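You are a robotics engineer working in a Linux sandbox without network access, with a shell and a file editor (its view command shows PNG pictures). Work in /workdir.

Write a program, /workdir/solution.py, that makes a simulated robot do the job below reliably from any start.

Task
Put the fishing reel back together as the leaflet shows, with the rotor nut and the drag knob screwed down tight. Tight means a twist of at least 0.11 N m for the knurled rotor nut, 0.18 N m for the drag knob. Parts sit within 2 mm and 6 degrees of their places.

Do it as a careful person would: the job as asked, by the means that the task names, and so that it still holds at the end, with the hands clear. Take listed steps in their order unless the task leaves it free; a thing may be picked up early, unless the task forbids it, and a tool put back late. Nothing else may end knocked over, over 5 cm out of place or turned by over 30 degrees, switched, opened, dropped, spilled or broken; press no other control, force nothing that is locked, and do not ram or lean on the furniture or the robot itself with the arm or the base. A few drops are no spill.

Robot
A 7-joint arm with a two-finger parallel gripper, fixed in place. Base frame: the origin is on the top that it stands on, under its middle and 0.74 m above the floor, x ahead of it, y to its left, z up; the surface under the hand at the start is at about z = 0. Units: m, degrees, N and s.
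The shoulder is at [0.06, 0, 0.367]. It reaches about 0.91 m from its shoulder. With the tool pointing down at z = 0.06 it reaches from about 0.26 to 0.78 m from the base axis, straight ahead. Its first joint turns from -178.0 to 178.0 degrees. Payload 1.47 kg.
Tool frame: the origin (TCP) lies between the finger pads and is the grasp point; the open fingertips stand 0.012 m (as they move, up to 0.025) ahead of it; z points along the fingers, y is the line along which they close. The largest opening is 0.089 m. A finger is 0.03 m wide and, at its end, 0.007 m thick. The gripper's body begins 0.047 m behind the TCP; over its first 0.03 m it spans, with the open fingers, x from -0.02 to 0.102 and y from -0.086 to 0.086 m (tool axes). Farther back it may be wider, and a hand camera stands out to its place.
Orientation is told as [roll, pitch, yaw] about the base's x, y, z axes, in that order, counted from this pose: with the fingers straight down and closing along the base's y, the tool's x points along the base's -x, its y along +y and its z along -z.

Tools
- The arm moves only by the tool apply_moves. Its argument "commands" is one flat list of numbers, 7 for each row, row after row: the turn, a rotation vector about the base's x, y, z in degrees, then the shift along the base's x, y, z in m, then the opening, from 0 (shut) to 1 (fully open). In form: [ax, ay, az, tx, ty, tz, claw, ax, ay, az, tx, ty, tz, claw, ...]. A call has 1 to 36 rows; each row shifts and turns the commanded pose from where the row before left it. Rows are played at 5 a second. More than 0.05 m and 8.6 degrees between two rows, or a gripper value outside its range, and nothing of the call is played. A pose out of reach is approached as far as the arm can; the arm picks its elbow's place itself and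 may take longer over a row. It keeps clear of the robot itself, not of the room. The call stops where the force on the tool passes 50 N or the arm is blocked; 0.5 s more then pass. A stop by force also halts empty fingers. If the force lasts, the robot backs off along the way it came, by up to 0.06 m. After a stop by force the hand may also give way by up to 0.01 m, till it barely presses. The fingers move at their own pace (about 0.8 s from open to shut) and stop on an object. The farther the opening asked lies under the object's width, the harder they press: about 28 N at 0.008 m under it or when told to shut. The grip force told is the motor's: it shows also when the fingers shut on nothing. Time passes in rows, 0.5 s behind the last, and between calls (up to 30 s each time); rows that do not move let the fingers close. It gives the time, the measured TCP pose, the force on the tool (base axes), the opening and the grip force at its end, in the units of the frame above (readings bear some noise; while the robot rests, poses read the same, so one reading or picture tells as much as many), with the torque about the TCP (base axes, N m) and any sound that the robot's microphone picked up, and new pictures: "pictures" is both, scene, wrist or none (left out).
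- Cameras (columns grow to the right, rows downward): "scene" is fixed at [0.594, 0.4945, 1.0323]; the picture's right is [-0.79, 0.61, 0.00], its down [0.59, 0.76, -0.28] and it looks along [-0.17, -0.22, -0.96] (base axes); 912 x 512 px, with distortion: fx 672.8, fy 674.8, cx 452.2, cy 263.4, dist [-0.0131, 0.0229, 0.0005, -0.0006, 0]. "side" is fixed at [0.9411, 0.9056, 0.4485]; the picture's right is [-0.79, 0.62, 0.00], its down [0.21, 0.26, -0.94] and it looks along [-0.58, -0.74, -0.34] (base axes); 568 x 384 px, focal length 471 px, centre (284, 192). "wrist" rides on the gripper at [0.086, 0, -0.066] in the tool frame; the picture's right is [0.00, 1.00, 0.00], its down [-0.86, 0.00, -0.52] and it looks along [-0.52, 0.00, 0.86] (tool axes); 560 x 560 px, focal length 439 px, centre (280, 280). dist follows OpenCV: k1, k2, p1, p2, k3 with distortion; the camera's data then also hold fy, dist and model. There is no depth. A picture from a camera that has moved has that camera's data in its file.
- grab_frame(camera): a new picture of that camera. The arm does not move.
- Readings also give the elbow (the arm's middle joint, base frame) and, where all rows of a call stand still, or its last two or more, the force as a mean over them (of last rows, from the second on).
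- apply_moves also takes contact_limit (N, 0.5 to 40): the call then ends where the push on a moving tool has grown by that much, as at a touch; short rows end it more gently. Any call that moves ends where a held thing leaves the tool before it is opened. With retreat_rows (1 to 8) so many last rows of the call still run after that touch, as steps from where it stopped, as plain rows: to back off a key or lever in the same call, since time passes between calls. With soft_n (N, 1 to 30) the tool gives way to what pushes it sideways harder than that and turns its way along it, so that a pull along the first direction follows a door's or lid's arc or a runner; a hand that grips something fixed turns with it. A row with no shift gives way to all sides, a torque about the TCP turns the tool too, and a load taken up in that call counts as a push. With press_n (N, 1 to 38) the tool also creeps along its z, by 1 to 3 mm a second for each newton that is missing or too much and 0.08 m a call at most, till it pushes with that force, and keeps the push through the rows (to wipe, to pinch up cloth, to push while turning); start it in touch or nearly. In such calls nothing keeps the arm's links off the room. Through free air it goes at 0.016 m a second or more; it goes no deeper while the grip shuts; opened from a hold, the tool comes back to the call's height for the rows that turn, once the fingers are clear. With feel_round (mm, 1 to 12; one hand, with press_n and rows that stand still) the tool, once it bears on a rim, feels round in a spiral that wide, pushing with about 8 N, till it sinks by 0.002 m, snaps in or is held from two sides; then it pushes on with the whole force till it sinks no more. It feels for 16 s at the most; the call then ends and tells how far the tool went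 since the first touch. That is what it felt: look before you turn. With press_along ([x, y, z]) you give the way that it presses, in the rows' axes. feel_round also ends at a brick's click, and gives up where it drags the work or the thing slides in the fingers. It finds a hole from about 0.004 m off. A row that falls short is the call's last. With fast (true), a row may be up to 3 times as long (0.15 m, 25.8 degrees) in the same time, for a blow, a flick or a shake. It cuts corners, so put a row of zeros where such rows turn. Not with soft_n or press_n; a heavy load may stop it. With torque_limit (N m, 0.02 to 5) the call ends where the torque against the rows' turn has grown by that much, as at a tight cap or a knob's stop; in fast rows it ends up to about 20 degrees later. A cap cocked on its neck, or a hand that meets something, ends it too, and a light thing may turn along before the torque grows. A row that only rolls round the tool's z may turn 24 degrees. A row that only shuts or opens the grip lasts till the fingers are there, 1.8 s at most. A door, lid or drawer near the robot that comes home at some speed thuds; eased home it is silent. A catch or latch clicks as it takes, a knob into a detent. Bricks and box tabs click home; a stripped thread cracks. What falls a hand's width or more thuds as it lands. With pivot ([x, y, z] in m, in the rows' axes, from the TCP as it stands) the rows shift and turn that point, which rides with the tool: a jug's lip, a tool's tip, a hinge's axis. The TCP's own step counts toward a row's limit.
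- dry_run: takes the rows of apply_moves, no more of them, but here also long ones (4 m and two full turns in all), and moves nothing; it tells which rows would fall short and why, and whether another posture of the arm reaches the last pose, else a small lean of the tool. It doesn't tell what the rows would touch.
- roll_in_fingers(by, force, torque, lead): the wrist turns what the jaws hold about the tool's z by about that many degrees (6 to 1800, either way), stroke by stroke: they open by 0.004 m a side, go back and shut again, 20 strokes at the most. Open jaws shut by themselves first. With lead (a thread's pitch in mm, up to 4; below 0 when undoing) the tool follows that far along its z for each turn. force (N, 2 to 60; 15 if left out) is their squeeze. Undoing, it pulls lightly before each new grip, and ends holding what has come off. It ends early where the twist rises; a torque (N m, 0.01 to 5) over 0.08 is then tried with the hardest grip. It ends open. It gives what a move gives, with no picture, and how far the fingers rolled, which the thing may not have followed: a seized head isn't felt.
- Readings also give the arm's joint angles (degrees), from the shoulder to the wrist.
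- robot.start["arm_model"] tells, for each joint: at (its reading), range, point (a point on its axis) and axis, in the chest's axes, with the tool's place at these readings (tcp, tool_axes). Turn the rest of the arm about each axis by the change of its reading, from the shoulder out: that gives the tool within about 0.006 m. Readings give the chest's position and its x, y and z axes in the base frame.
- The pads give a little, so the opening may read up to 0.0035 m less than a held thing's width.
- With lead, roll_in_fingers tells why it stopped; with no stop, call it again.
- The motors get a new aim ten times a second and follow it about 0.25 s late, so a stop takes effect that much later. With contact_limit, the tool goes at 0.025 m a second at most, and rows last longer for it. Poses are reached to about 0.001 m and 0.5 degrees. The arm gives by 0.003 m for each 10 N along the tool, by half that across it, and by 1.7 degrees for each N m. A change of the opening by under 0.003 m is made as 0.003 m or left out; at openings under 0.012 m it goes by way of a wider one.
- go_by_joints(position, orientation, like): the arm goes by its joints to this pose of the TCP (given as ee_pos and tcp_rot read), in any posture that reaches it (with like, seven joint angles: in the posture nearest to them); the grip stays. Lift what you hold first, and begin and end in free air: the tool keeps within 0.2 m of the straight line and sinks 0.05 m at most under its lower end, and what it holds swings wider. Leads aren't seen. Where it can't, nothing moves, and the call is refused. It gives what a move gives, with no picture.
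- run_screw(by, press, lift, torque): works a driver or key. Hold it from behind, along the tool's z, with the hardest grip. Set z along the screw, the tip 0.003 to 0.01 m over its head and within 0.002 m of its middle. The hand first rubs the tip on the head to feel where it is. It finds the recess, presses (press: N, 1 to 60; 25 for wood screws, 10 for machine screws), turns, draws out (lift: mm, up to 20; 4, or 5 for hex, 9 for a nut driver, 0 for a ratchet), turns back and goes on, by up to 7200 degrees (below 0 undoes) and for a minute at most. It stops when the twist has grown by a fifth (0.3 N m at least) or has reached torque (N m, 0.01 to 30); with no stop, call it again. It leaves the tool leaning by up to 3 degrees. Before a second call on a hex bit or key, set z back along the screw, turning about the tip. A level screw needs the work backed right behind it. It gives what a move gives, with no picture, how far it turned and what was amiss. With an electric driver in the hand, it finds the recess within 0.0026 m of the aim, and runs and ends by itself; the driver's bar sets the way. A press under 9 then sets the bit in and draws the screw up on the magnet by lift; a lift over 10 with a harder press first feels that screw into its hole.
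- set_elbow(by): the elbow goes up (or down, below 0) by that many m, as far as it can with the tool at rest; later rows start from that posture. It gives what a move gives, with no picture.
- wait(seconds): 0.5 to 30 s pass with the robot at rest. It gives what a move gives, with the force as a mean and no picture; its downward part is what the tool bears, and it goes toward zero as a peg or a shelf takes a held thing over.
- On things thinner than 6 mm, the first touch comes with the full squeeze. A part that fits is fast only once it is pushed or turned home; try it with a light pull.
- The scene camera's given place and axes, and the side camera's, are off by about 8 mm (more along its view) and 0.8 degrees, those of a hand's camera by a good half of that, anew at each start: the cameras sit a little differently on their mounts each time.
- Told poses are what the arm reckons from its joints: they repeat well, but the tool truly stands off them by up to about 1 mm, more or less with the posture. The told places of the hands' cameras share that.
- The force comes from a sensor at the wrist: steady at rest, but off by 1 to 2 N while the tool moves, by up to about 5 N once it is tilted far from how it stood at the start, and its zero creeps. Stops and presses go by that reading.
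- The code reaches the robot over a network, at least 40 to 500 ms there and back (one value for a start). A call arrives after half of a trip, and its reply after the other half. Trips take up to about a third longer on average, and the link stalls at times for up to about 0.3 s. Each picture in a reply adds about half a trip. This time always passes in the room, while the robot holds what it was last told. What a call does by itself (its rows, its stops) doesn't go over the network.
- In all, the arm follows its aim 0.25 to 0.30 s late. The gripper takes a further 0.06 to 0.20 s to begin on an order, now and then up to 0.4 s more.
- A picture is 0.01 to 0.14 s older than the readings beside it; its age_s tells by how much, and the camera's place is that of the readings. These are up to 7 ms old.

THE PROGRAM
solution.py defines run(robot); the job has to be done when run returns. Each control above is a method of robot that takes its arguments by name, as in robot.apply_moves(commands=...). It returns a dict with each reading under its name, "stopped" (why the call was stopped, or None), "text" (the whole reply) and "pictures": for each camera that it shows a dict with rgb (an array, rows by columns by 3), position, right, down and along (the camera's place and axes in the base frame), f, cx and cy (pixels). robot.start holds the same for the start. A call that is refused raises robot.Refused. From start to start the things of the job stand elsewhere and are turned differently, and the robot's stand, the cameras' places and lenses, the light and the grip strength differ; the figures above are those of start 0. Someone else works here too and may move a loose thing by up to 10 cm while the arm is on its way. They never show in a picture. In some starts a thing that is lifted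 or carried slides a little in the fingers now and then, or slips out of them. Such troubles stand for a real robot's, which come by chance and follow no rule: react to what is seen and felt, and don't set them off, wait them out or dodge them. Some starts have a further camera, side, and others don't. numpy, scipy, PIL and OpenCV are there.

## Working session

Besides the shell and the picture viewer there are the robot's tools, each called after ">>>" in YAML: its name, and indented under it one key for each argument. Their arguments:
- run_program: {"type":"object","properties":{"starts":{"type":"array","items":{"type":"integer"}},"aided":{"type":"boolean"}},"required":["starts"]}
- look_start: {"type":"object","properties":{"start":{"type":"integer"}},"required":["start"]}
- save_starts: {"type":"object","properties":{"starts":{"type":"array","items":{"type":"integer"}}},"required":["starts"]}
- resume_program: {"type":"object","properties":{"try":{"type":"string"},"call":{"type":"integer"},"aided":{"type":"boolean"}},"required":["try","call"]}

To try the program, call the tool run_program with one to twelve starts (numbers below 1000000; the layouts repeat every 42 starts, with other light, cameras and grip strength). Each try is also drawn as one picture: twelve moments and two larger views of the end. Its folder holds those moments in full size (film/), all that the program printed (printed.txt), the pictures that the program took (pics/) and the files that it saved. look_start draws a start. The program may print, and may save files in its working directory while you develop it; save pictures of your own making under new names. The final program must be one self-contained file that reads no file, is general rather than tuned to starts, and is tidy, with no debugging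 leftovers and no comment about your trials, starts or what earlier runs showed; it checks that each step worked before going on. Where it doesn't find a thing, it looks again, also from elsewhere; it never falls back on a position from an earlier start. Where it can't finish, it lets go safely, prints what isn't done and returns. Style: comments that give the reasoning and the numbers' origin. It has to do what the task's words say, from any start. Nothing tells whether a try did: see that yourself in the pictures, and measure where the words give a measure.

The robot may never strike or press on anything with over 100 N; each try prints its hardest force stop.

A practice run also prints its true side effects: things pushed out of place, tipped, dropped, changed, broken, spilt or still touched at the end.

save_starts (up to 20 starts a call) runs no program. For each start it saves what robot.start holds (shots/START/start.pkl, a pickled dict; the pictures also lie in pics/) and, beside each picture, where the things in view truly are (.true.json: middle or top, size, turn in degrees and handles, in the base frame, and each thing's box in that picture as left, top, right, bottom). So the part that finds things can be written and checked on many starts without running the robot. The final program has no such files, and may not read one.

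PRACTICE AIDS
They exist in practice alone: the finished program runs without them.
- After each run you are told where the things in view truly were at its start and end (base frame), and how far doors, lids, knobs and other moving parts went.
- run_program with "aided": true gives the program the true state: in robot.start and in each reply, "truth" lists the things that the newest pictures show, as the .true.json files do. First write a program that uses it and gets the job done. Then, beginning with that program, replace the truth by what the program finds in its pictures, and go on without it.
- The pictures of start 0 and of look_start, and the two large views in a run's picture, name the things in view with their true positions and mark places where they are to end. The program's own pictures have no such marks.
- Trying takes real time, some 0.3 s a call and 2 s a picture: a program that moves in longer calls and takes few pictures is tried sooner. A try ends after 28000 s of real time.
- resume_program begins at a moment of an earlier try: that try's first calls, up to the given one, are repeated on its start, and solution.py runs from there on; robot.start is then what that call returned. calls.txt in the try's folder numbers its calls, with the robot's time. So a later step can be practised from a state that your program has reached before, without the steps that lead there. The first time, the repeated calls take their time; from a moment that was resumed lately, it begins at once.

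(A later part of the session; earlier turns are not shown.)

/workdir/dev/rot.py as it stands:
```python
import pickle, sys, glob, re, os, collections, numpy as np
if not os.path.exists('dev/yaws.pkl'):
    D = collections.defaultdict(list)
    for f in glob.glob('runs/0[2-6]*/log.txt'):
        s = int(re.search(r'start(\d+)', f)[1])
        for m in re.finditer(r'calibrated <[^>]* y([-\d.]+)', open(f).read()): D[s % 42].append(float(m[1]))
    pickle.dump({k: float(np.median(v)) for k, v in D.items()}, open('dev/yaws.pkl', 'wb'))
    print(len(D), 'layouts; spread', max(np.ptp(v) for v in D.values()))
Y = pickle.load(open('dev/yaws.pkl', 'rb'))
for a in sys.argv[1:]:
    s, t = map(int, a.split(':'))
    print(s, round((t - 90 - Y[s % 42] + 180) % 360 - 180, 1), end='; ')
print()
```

View /workdir/runs/066_start321/film.png

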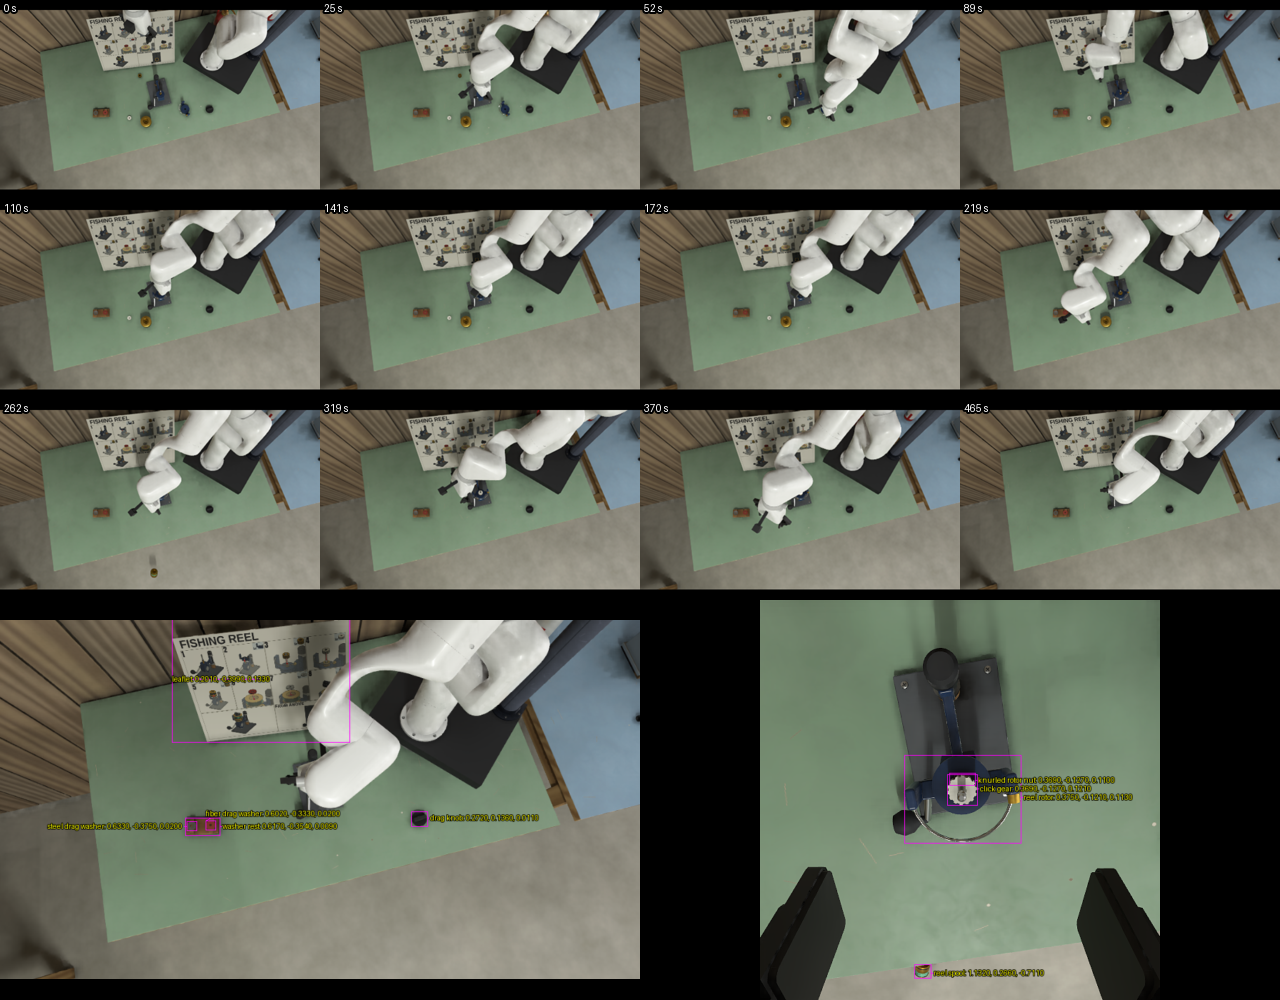

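View /workdir/runs/066_start320/film.png

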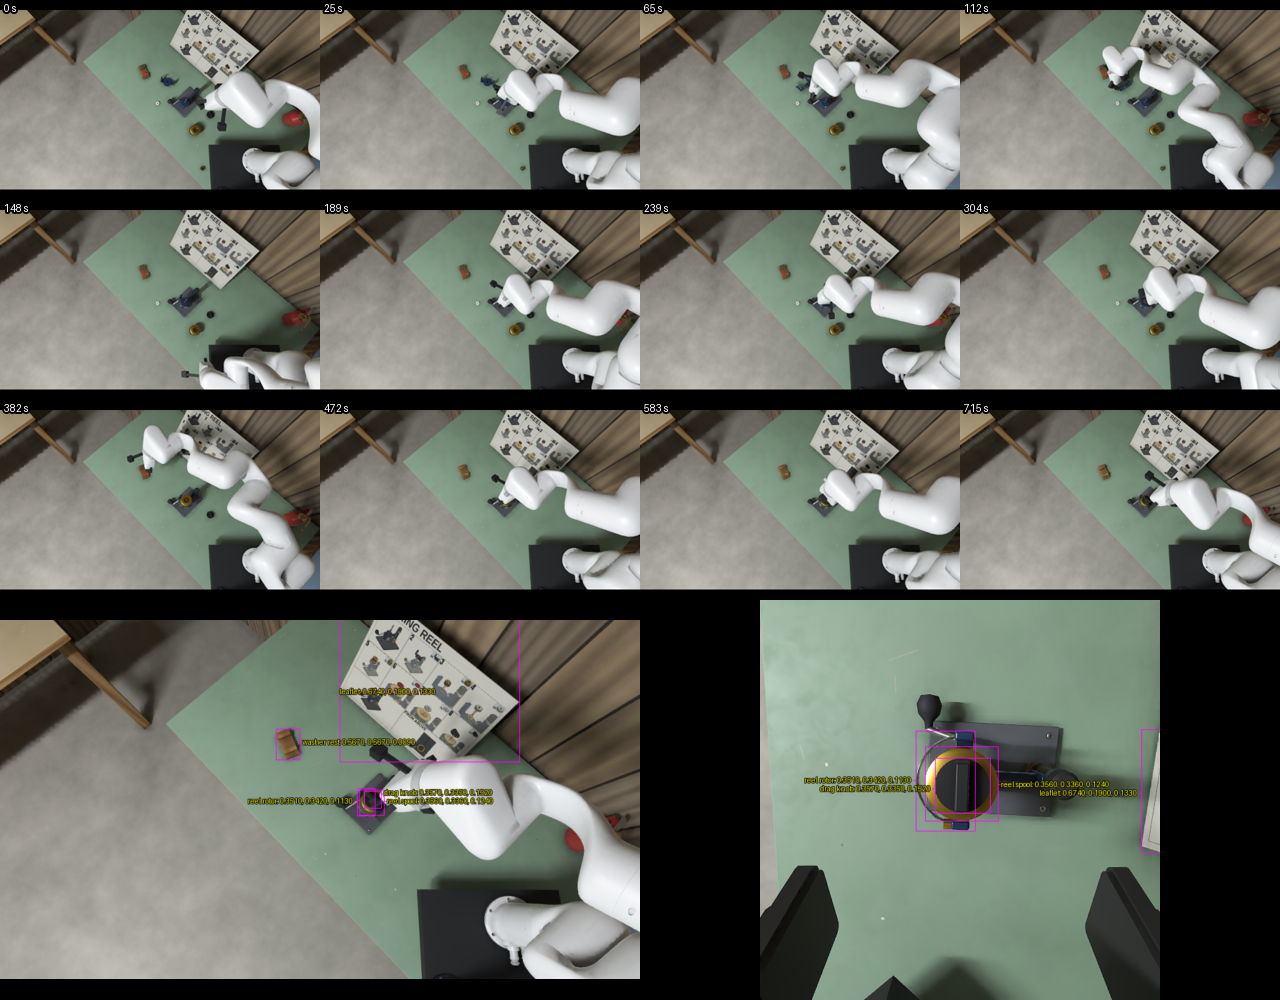

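```bash
cd /workdir && ls runs/066_start321 runs/066_start321/pics | head -80; grep -n "left the tool" -B12 -A4 runs/066_start321/calls.txt | cut -c1-260; echo; grep -n "left the tool" -B4 -A2 runs/066_start320/calls.txt | cut -c1-220
```

```text
runs/066_start321:
calls.txt
film
film.png
pics
printed.txt
solution.py

runs/066_start321/pics:
000_scene.json
000_scene.png
000_side.json
000_side.png
000_wrist.json
000_wrist.png
002_wrist.json
002_wrist.png
005_wrist.json
005_wrist.png
007_wrist.json
007_wrist.png
011_wrist.json
011_wrist.png
013_wrist.json
013_wrist.png
016_wrist.json
016_wrist.png
018_wrist.json
018_wrist.png
022_wrist.json
022_wrist.png
030_wrist.json
030_wrist.png
036_wrist.json
036_wrist.png
041_wrist.json
041_wrist.png
049_wrist.json
049_wrist.png
055_wrist.json
055_wrist.png
114_wrist.json
114_wrist.png
116_wrist.json
116_wrist.png
124_wrist.json
124_wrist.png
129_wrist.json
129_wrist.png
132_wrist.json
132_wrist.png
141_wrist.json
141_wrist.png
143_wrist.json
143_wrist.png
144_scene.json
144_scene.png
146_wrist.json
146_wrist.png
148_wrist.json
148_wrist.png
150_wrist.json
150_wrist.png
153_wrist.json
153_wrist.png
155_wrist.json
155_wrist.png
157_wrist.json
157_wrist.png
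160_wrist.json
160_wrist.png
162_wrist.json
162_wrist.png
165_wrist.json
165_wrist.png
170_wrist.json
170_wrist.png
171_scene.json
171_scene.png
173_wrist.json
```

```bash
cd /workdir && sed -n 128,146p runs/066_start321/calls.txt | cut -c1-400; ls runs/066_start320/pics/*wrist.png | tr '\n' ' '; grep -n "def carry" -A75 solution.py
```

```text
128 303.3 s apply_moves
129 310.5 s apply_moves
130 311.4 s apply_moves
131 315.7 s apply_moves
132 316.5 s apply_moves
133 319.4 s apply_moves
134 320.2 s apply_moves
135 323.1 s apply_moves
136 324.7 s go_by_joints
137 326.4 s go_by_joints
138 329.7 s apply_moves
139 330.6 s apply_moves
140 330.9 s grab_frame
141 337.3 s apply_moves
142 338.2 s apply_moves
143 340.5 s apply_moves
144 341.3 s apply_moves
145 348.5 s apply_moves
146 349.4 s apply_moves
runs/066_start320/pics/000_wrist.png runs/066_start320/pics/002_wrist.png runs/066_start320/pics/005_wrist.png runs/066_start320/pics/008_wrist.png runs/066_start320/pics/011_wrist.png runs/066_start320/pics/013_wrist.png runs/066_start320/pics/016_wrist.png runs/066_start320/pics/019_wrist.png runs/066_start320/pics/022_wrist.png runs/066_start320/pics/032_wrist.png runs/066_start320/pics/035_wrist.png runs/066_start320/pics/038_wrist.png runs/066_start320/pics/041_wrist.png runs/066_start320/pics/049_wrist.png runs/066_start320/pics/055_wrist.png runs/066_start320/pics/064_wrist.png runs/066_start320/pics/073_wrist.png runs/066_start320/pics/079_wrist.png runs/066_start320/pics/144_wrist.png runs/066_start320/pics/149_wrist.png runs/066_start320/pics/156_wrist.png runs/066_start320/pics/162_wrist.png runs/066_start320/pics/165_wrist.png runs/066_start320/pics/172_wrist.png runs/066_start320/pics/177_wrist.png runs/066_start320/pics/180_wrist.png runs/066_start320/pics/186_wrist.png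 runs/066_start320/pics/192_wrist.png runs/066_start320/pics/194_wrist.png runs/066_start320/pics/201_wrist.png runs/066_start320/pics/206_wrist.png runs/066_start320/pics/213_wrist.png runs/066_start320/pics/219_wrist.png runs/066_start320/pics/225_wrist.png runs/066_start320/pics/356_wrist.png runs/066_start320/pics/358_wrist.png 
```

```bash
cd /workdir
python3 dev/rot.py 312:167 313:-41 314:9 315:86 316:-123 317:15 318:175 319:13 320:-135 322:166 323:-138
python3 - <<'E'
import cv2, numpy as np
fs=['runs/066_start320/pics/%s_wrist.png'%n for n in ('186','192','201','206')]+['runs/066_start321/pics/%s_wrist.png'%n for n in ('129','132','141','143')]
ims=[]
for f in fs:
    im=cv2.resize(cv2.imread(f),(400,400)); cv2.putText(im,f[14:17]+' '+f[-13:-10],(5,20),0,0.7,(255,255,0),2); ims.append(im)
cv2.imwrite('pics/chk066.png',np.vstack([np.hstack(ims[:4]),np.hstack(ims[4:])]))
E
sed -n 100,122p runs/066_start321/calls.txt; ls runs/066_start321/film; cat runs/066_start321/pics/141_wrist.json; wc -l src/*
```

```text
312 0.3; 313 1.0; 314 0.6; 315 0.1; 316 0.3; 317 0.2; 318 -1.2; 319 -0.3; 320 0.4; 322 0.8; 323 -0.8; 
100 240.2 s apply_moves
101 241.5 s apply_moves
102 243.2 s apply_moves
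103 244.0 s apply_moves
104 248.0 s apply_moves
105 248.9 s apply_moves
106 249.8 s apply_moves
107 255.3 s apply_moves
108 256.8 s apply_moves
109 258.6 s apply_moves
110 261.6 s apply_moves
111 262.9 s apply_moves
112 265.2 s apply_moves
113 266.1 s apply_moves
114 269.2 s apply_moves
115 270.1 s apply_moves
116 270.3 s grab_frame
117 275.8 s apply_moves
118 276.6 s apply_moves
119 278.4 s apply_moves
120 279.3 s apply_moves
121 281.6 s apply_moves
122 282.5 s apply_moves
00_0s.png
01_25s.png
02_52s.png
03_89s.png
04_110s.png
05_141s.png
06_172s.png
07_219s.png
08_262s.png
09_319s.png
10_370s.png
11_465s.png
{"position": [0.5128, -0.1455, 0.3124], "right": [-0.3035, -0.9529, 0.0058], "down": [-0.9342, 0.2987, 0.1951], "along": [-0.1876, 0.0538, -0.9807], "f": 438.8, "cx": 280.0, "cy": 280.0, "age_s": 0.122}    11 src/00_head.py
   262 src/10_geom.py
   144 src/20_things.py
   190 src/30_vision.py
   184 src/35_edges.py
   255 src/40_arm.py
   323 src/50_plan.py
   301 src/55_scout.py
   396 src/60_job.py
  2066 total
```

View /workdir/pics/chk066.png

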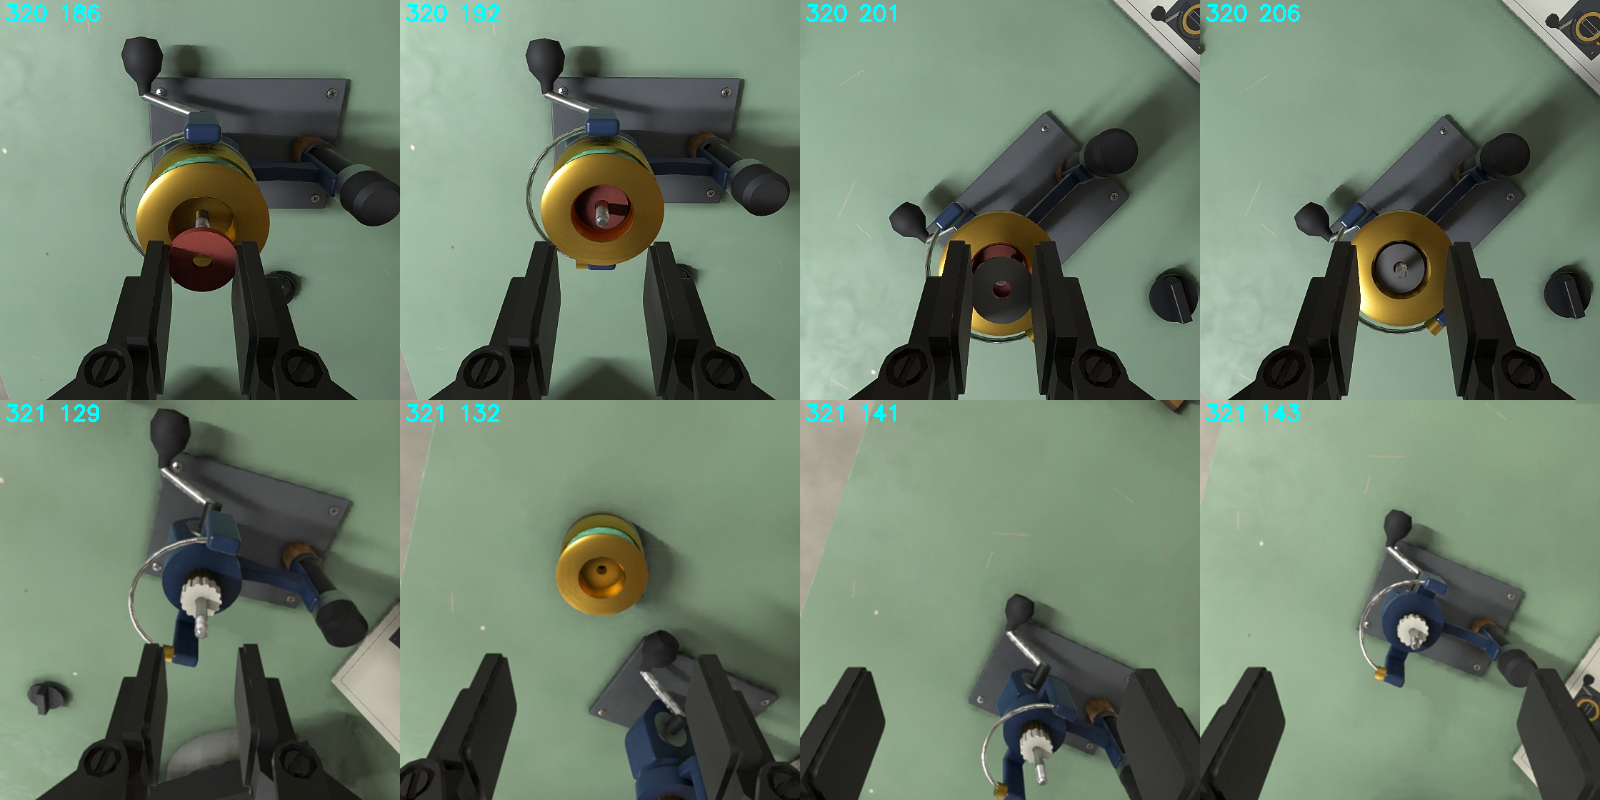

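```bash
cd /workdir && cat src/60_job.py
```

```text
# ------------------------------------------------------------------ the job

SQUEEZE = 0.012     # asked under a part's width; from 0.008 on the fingers press with their full force
CLEAR = 0.053       # a part carried this high passes over the tallest loose thing, the spool
STROKE = 162        # the last joint is turned this far either way; at its end, 175, the arm would swerve


class Job:
    def __init__(self, robot):
        self.arm = Arm(robot)
        self.scout = Scout(self.arm)
        self.places, self.plan = self.scout.places, self.scout.plan
        self.grasp = None       # the grasp that the hand is in, or on its way into
        self.held = None        # the pose, in the tool's frame, of the part in the hand
        self.last_seen = []     # where to begin the hunt for a part that has gone missing
        self.rest_drawn = False
        self.todo = list(SEATS)

    def holds(self):
        return self.held is not None and self.arm.width > self.grasp.grip.width - 5 * MM

    def check_hold(self):
        if not self.holds():
            raise Trouble(f'the {self.grasp.part.name} has slipped out')

    def approach(self, part, failed):
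        """Bring the hand over a grasp, looking and planning anew until the picture agrees with the plan."""
        arm, scout, looked = self.arm, self.scout, False
        for _ in range(10):
            if part not in self.places:
                arm.opening = FULL
                scout.hunt(part, self.last_seen)
            planned, grasp = self.places[part], self.plan.grasp(part, failed)
            dev('plan', part.name, planned, *([grasp.tool, GRIPS[part].index(grasp.grip), grasp.way, grasp.direct, grasp.feel] if grasp else [None]))  #DEV
            on_rest = part in (FIBRE, STEEL) and part in scout.standing
            if on_rest and not (grasp and grasp.direct) and not self.rest_drawn:
                self.draw_rest()
                continue
            if grasp is None:
                if part in scout.standing and not looked:
                    # The part, or a neighbour that seems to be in the way, may have been moved since it was seen.
                    looked, view = True, scout.peer(self.plan.lookouts(planned.p, 0.25))
                    scout.notice([view] if view else [])
                elif part is REST or not self.drag(part, failed):
                    break
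                continue
            arm.opening = grasp.opening
            if not scout.go([grasp.tool.shifted(HOVER * grasp.way)]):
                failed.append(grasp.tool)
                continue
            if arm.posture(grasp.tool)[5] < 10 and abs(arm.joints[2]) > 8:
                # Near the base the wrist goes through its straight pose, and flips there unless the elbow is right up.
                arm.swing(arm.aim)
            scout.notice([scout.look()])
            self.last_seen = [planned.p]
            if part not in self.places:
                failed.append(grasp.tool)       # if it is still there, it glares from this side
            elif norm(self.places[part].p - planned.p) < 0.02:
                if part in scout.standing:
                    grasp.follow(self.places[part])
                if self.plan.passable(grasp.tool, grasp.opening, self.plan.obstacles(), HOVER * grasp.way, 0.8 * MM):
                    return grasp
        raise Stuck(f'there is no way to take hold of the {part.name}')

    def drag(self, part, failed):
        """Slide a part that the fingers can't get round into the open. Gives whether there was a way to try that."""
        arm = self.arm
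        arm.opening = 0.0
        drags = (drag for drag in self.plan.drags(part) if not tried(drag[0], failed))
        for tool, press, way_in, shift, way_out in itertools.islice(drags, 4):
            failed.append(tool)
            dev('drag', part.name, tool, press, way_in, shift, way_out)  #DEV
            if not self.scout.go([tool.raised(POISED).shifted(way_in)]):
                continue
            self.last_seen = [self.places.pop(part).p + 0.7 * shift]
            self.scout.doubt(part)
            arm.set_jaws(0.0)
            if arm.touch(tool.raised(POISED)) and norm(arm.aim.p - tool.p) > 2 * POISED:
                arm.move(tool.raised(POISED).shifted(way_in), 0.015)
                return True
            if press:
                self.draw_along(shift)
            elif not arm.touch(tool):
                arm.move(tool.shifted(shift), 0.003, contact_limit=5)
            dev('dragged', arm.pose, arm.reading['force'], arm.reading['stopped'])  #DEV
            arm.move(arm.aim.shifted(way_out), 0.015)
            return True
        return False

    def draw_along(self, shift):
        """Come down on what lies under the fingertips, and move by shift, pressing lightly on it."""
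        arm, light = self.arm, dict(press_n=3, press_along=[0, 0, -1])
        arm.move(arm.aim.raised(-2 * POISED), 0.0016, contact_limit=2)
        arm.play([arm.aim] * 10, **light)       # so light a touch may be felt in free air
        end = arm.aim.shifted(shift)
        for _ in range(3):
            stopped = arm.play([arm.aim] * 3 + arm.line(arm.aim, end.at_height(arm.aim.p[2]), 0.003), **light)
            if not stopped or norm(arm.reading['force']) > 8:
                break

    def take_hold(self, grasp):
        """Go from over a grasp into it, and shut the fingers."""
        arm, part, grip, tool = self.arm, grasp.part, grasp.grip, grasp.tool
        self.grasp = grasp
        arm.must(arm.move(tool.shifted((HOVER - 0.01) * grasp.way)))
        stopped = arm.touch(tool.shifted(-4.5 * MM * grasp.feel * grasp.way))
        dev('down', part.name, stopped, arm.pose, tool, arm.reading['force'])  #DEV
        if stopped and norm(arm.pose.p - tool.p) > 2 * MM and not (grasp.feel and arm.pose.p[2] < tool.p[2]):
            raise Trouble('the fingers met something on the way down')
        if stopped:
            arm.move(arm.aim.raised(0.2 * MM))
        arm.set_jaws(grip.width - SQUEEZE)
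        dev('gripped', arm.width, arm.reading['gripper_force'], arm.reading['force'])  #DEV
        if abs(arm.width - grip.width) > 3 * MM:
            raise Trouble(f'the fingers missed the {part.name}')

    def draw_rest(self):
        """A washer on the far end of a rest that points at the robot can be out of reach. Slide the
        rest nearer, by well under the 5 cm that a thing may end out of place."""
        arm, grasp, self.rest_drawn = self.arm, self.approach(REST, []), True
        shift = 0.035 * about_z(heading(arm.foot - grasp.pose.p))[:, 0]
        self.take_hold(grasp)
        start = arm.aim.p
        arm.move(arm.aim.shifted(shift), 0.003, contact_limit=5)
        for thing in {REST, FIBRE, STEEL} & set(self.scout.standing) & set(self.places):
            self.places[thing] = self.places[thing].shifted(arm.aim.p - start)
        arm.set_jaws(grasp.opening)
        arm.must(arm.move(arm.aim.shifted(HOVER * grasp.way), 0.015))
        self.grasp = None
        self.scout.notice([self.scout.look()])

    def pick(self, grasp):
        """Take hold of a part and lift it clear."""
        arm, part, grip = self.arm, grasp.part, grasp.grip
        self.take_hold(grasp)
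        # The pads have pushed it to their middle and turned it square.
        between = arm.pose.into(grasp.pose.out(UP * grip.level)) * (1, 0, 1)
        self.held = Pose(between - grasp.held.R[:, 2] * grip.level, grasp.held.R)
        del self.places[part]
        body = grasp.pose.out(np.vstack([part.corners, np.zeros(3)]))
        for far in np.arange(0.015, HOVER + MM, 0.005):
            if (body + far * grasp.way)[:, 2].min() > CLEAR and gap(self.plan.around(), body + far * grasp.way) > 0.012:
                break
        arm.must(arm.move(arm.aim.shifted(far * grasp.way), 0.01))
        self.check_hold()

    def set_down(self):
        """Lay the part in the hand on a bare spot of the bench, as flat as the hand can."""
        arm, part, grip = self.arm, self.grasp.part, self.grasp.grip
        tools = self.plan.lay_down(part, grip, self.held, self.scout.spots)
        if not self.scout.go((tool.raised(CLEAR) for tool in tools), (part, self.held)):
            raise Trouble(f'there is no room to put the {part.name} down')
        arm.touch(arm.aim.raised(-CLEAR - MM))
        dev('set down', part.name, arm.pose @ self.held, arm.pose, arm.reading['stopped'])  #DEV
        self.last_seen, self.held, self.grasp = [(arm.pose @ self.held).p], None, None
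        self.scout.doubt(part)
        arm.set_jaws(grip.width + 2 * LET_GO)
        arm.set_jaws(grip.width + 0.025)
        arm.must(arm.move(arm.aim.raised(HOVER), 0.015))

    def see_in_hand(self):
        view, tool = self.scout.look(), self.arm.pose
        self.check_hold()
        seen = tool.inverse() @ in_hand(view, self.grasp.part, tool @ self.held, self.plan.around(), tool)
        dev('in hand', self.grasp.part.name, 0, '->', np.round((seen.p - self.held.p) * 1000, 1), np.round(np.degrees(rotvec_of(seen.R @ self.held.R.T)), 1))  #DEV
        self.held = seen

    def where_to_let_go(self):
        """A part may lie in the hand a little otherwise than planned; the fingers may then come down to a touch."""
        hold = self.grasp.part, self.grasp.grip, self.held
        return self.plan.release(*hold) or self.plan.release(*hold, room=0.0)

    def slide_on(self, goal):
        """Lower the part over the shaft. Gives whether it is far enough on to go the rest by itself."""
        arm, engaged = self.arm, SEATS[self.grasp.part].engaged + 0.5 * MM
        arm.move(goal.at_height(TIP + 0.004) @ self.held.inverse(), 0.005, contact_limit=5)
        for push in (5, 10, None):
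            if push:        # the shaft's chamfer draws a hole in from 1.3 mm off, but that takes some force
                arm.move(goal.raised(-0.7 * MM) @ self.held.inverse(), 0.003, contact_limit=push)
            else:           # it stands on the shaft's end or on a shoulder: feel for the hole, then ease off
                arm.play([arm.aim] * 2, press_n=8, feel_round=3, press_along=[0, 0, -1])
                dev('felt', arm.pose @ self.held, arm.reading['force'], arm.width)  #DEV
                arm.play([arm.aim] * 6, soft_n=2)
            dev('slid', self.grasp.part.name, push, arm.reading['stopped'], arm.pose @ self.held, goal, arm.reading['force'], arm.width)  #DEV
            self.check_hold()
            if (arm.pose @ self.held).p[2] < engaged:
                return True
        return False

    def put_on(self):
        """Carry the part to the shaft, slide it down as far as the fingers can go with it, and let go.
        Gives its heading there."""
        arm, part, grip = self.arm, self.grasp.part, self.grasp.grip
        goal, high = self.where_to_let_go(), TIP + 0.006 + 2 * grip.bites[0]      # clear, however far it has slid
        if goal is None or not self.scout.go([goal.at_height(high) @ self.held.inverse()], (part, self.held)):
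            raise Trouble(f'the {part.name} cannot be brought to the shaft as it is held')
        for _ in range(4):
            self.see_in_hand()
            goal = self.where_to_let_go()
            if goal is None:
                break
            goal = goal.shifted(dev_offset())  #DEV
            if self.slide_on(goal):
                self.held = None
                self.let_go(grip.width + 2 * LET_GO)
                return goal.yaw
            arm.must(arm.move(goal.at_height(high) @ self.held.inverse(), 0.01))
        raise Trouble(f'the {part.name} does not go on the shaft')

    def let_go(self, opening):
        """Open, and rise until the fingertips are over the shaft's end."""
        arm = self.arm
        arm.set_jaws(opening)
        centres = arm.aim.out(hand_balls(opening)[0])
        arm.move(arm.aim.raised(max(0.0, TIP + 0.022 - centres[:, 2].min())), 0.012)
        self.grasp = None

    def is_seated(self, part, yaw):
        """Look whether a part has come to lie on its landing. If it is on the shaft at all, its place is noted."""
        landing, reel = SEATS[part].landing, self.places[REEL]
        self.scout.doubt(part)
        pose, self.last_seen = self.scout.on_shaft(part, landing, yaw), []
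        if pose is None:
            return False
        if abs(pose.p[2] - landing) > 2 * MM or (part is ROTOR and abs(wrap(pose.yaw - reel.yaw)) > 4):
            self.places[part] = upright(reel.p + UP * max(landing, pose.p[2]), pose.yaw)
            return False
        self.places[part] = upright(reel.p + UP * landing, pose.yaw)
        return True

    def screw_down(self, part):
        """Turn a threaded part clockwise, stroke by stroke, until it takes more than the twist asked for."""
        arm, thread, shaft = self.arm, THREADS[part], self.places[REEL].p
        grip, period, lead = thread.grip, part.period or 1, thread.pitch / 360
        over = fingertip(grip.width) + grip.level - grip.bites[0]
        across, z = self.places[part].yaw, self.places[part].p[2]      # a yaw at which the pads fit it; its height
        yaw, zeros, nudges = arm.easy_yaw(shaft), [], 0

        def turn_by(degrees, step, lead=0.0, **options):
            nonlocal yaw, z
            turns = np.linspace(0, degrees, int(abs(degrees) / step) + 2)[1:]
            stopped = arm.play([tool_at(shaft + UP * (z + over - lead * by), yaw - by) for by in turns], **options)
            done = degrees / 2 + wrap(yaw - yaw_of(arm.aim) - degrees / 2)
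            yaw, z = yaw - done, z - lead * done
            dev('  turned', degrees, done, bool(stopped), z, arm.width, arm.reading['force'], arm.reading['torque'], np.round(arm.joints))  #DEV
            return stopped

        def left():
            return STROKE - arm.joints[6]

        def twist():
            return arm.reading['torque'][2] - np.mean(zeros)

        def withstands(least):
            # A thread under load creeps on for some seconds, so only a twist that lasts at rest counts.
            for _ in range(6):
                if twist() < least:
                    return False
                arm.play([arm.aim] * 7)
            return True

        arm.opening = thread.opening
        if not self.scout.go([tool_at(shaft + UP * (TIP + 0.047), yaw)]):
            raise Trouble(f'there is no way to the {part.name}')
        arm.move(tool_at(shaft + UP * (z + over), yaw), 0.005, contact_limit=4)
        for _ in range(24):
            back = STROKE + arm.joints[6]
            turn_by((yaw + back - across) % period - back, 24, fast=True)
            zeros.append(arm.reading['torque'][2])
            arm.set_jaws(grip.width - SQUEEZE)
            dev('stroke', len(zeros), z, arm.width, arm.reading['force'], arm.reading['torque'], np.round(arm.joints))  #DEV
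            if abs(arm.width - grip.width) > 3 * MM:
                across += 60
            else:
                # Quickly down to half a turn over its seat, then slowly until it bears, then in small steps.
                free = min(left(), (z - SEATS[part].home) / lead - 180)
                bears = free > 20 and turn_by(free, 20, lead, torque_limit=0.12, fast=True)
                bears = bears or (left() > 5 and turn_by(left(), 7, lead, torque_limit=0.12))
                for _ in range(int(left() / thread.nudge) if bears or twist() > 0.08 else 0):
                    turn_by(thread.nudge, 4.5, lead)
                    nudges += 1
                    if withstands(thread.firm if nudges < 50 else 1.2 * thread.tight):     # by then the pads slip
                        dev('held', part.name, twist(), z)  #DEV
                        self.places[part] = upright(shaft + UP * z, yaw)
                        return self.let_go(thread.opening)
                across = yaw
            arm.set_jaws(thread.opening)
        raise Trouble(f'the {part.name} does not come tight')

    def recover(self, part):
        """Get the hand free and empty after a trouble. Gives whether the part has fallen on to its seat."""
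        arm, grasp, shaft = self.arm, self.grasp, self.places[REEL].p
        under_hand = arm.aim @ (self.held or Pose())
        at_shaft = self.held is not None and norm((under_hand.p - shaft)[:2]) < 0.03
        if self.holds() and at_shaft:
            arm.move(arm.aim.raised(max(0.0, TIP + 0.018 - under_hand.p[2])), 0.01)
        if self.holds():
            self.set_down()
            return False
        if self.held is not None:
            self.last_seen, self.held = [under_hand.p * (1, 1, 0)], None
        elif grasp is not None:
            arm.set_jaws(max(grasp.opening, arm.width + 0.006))
        way = grasp.way if grasp is not None and norm(arm.aim.p - grasp.tool.p) < HOVER else UP
        arm.move(arm.aim.shifted(way * max(0.03, ((0.21 if at_shaft else 0.12) - arm.aim.p[2]) / way[2])), 0.015)
        arm.opening, self.grasp = FULL, None
        if grasp is not None and grasp.part is part:
            self.places.pop(part, None)
            self.scout.doubt(part)
        return at_shaft and self.is_seated(part, under_hand.yaw)

    def fit_part(self, part):
        """Get a part on to its landing on the shaft, whatever happens to it on the way."""
        failed, self.last_seen = [], self.scout.sighted.get(part, [])
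        for _ in range(12):
            try:
                grasp = self.approach(part, failed)
                self.pick(grasp)
                if not grasp.direct:
                    self.set_down()
                elif self.is_seated(part, self.put_on()):
                    return
            except Stuck:
                if self.held is None and part not in self.places and self.is_seated(part, self.places[REEL].yaw):
                    return
                raise
            except Trouble as trouble:
                print(f'Trying again: {trouble}.')
                dev('!!! TROUBLE', str(trouble), self.arm.pose, self.arm.width)  #DEV
                dev_text(self.arm)  #DEV
                if self.grasp is not None and self.held is None:
                    failed.append(self.grasp.tool)
                if self.recover(part):
                    return
        raise Stuck(f'the {part.name} does not come to lie on its seat')

    def square_rotor(self):
        """Under its nut the rotor can still be turned by a brush of the hand. If it is off by
        more than the 2 or 3 degrees that the picture may err, turn it back by its arms."""
        arm, grip, reel = self.arm, GRIPS[ROTOR][0], self.places[REEL]
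        height = SEATS[ROTOR].home + grip.level - grip.bites[1] + fingertip(grip.width)
        square = min((tool_at(reel.p + UP * height, reel.yaw + yaw) for yaw in grip.yaws),
                     key=lambda tool: abs(arm.twist(tool)))
        arm.opening = FULL
        for _ in range(4):
            by = self.scout.rotor_turn()
            dev('rotor turned by', by)  #DEV
            if abs(by) <= 3:
                return
            turned = square.turned(about_z(by), (0, 0, 0))
            if self.scout.go([turned.raised(0.07)]):
                if not arm.touch(turned):
                    arm.set_jaws(grip.width - SQUEEZE)
                    arm.play(arm.line(arm.aim, square, 0.01, 2))
                    dev('squared', arm.pose, arm.width, arm.reading['force'], arm.reading['torque'])  #DEV
                self.let_go(FULL)
        self.todo.append(ROTOR)
        raise Trouble('the rotor is turned out of its place')

    def give_up(self):
        """Put down what the hand holds, where it is, and stand clear."""
        arm = self.arm
        if self.holds():
            arm.move(arm.aim.at_height(0.0), 0.005, contact_limit=3)
        arm.set_jaws(arm.width + 0.012)
        arm.move(arm.aim.at_height(max(arm.aim.p[2], 0.26)), 0.015)

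    def do(self):
        arm = self.arm
        self.scout.survey()
        for part in SEATS:
            dev('=====', part.name)  #DEV
            self.fit_part(part)
            if part in THREADS:
                self.screw_down(part)
                pose = self.scout.on_shaft(part, SEATS[part].home, self.places[part].yaw)
                if pose is None or abs(pose.p[2] - SEATS[part].home) > 2 * MM:
                    raise Trouble(f'the {part.name} has stuck before it is down')
            self.todo.remove(part)
        self.square_rotor()
        arm.move(arm.aim.raised(0.05))


def run(robot):
    job = Job(robot)
    dev_begin(job)  #DEV
    try:
        job.do()
    except (Trouble, robot.Refused) as trouble:
        dev('!!! GIVE UP', str(trouble))  #DEV
        job.give_up()
        print(f'Stopped: {trouble}. Not done: {", ".join(part.name for part in job.todo)}.')
    finally:  #DEV
        dev_end()  #DEV
```

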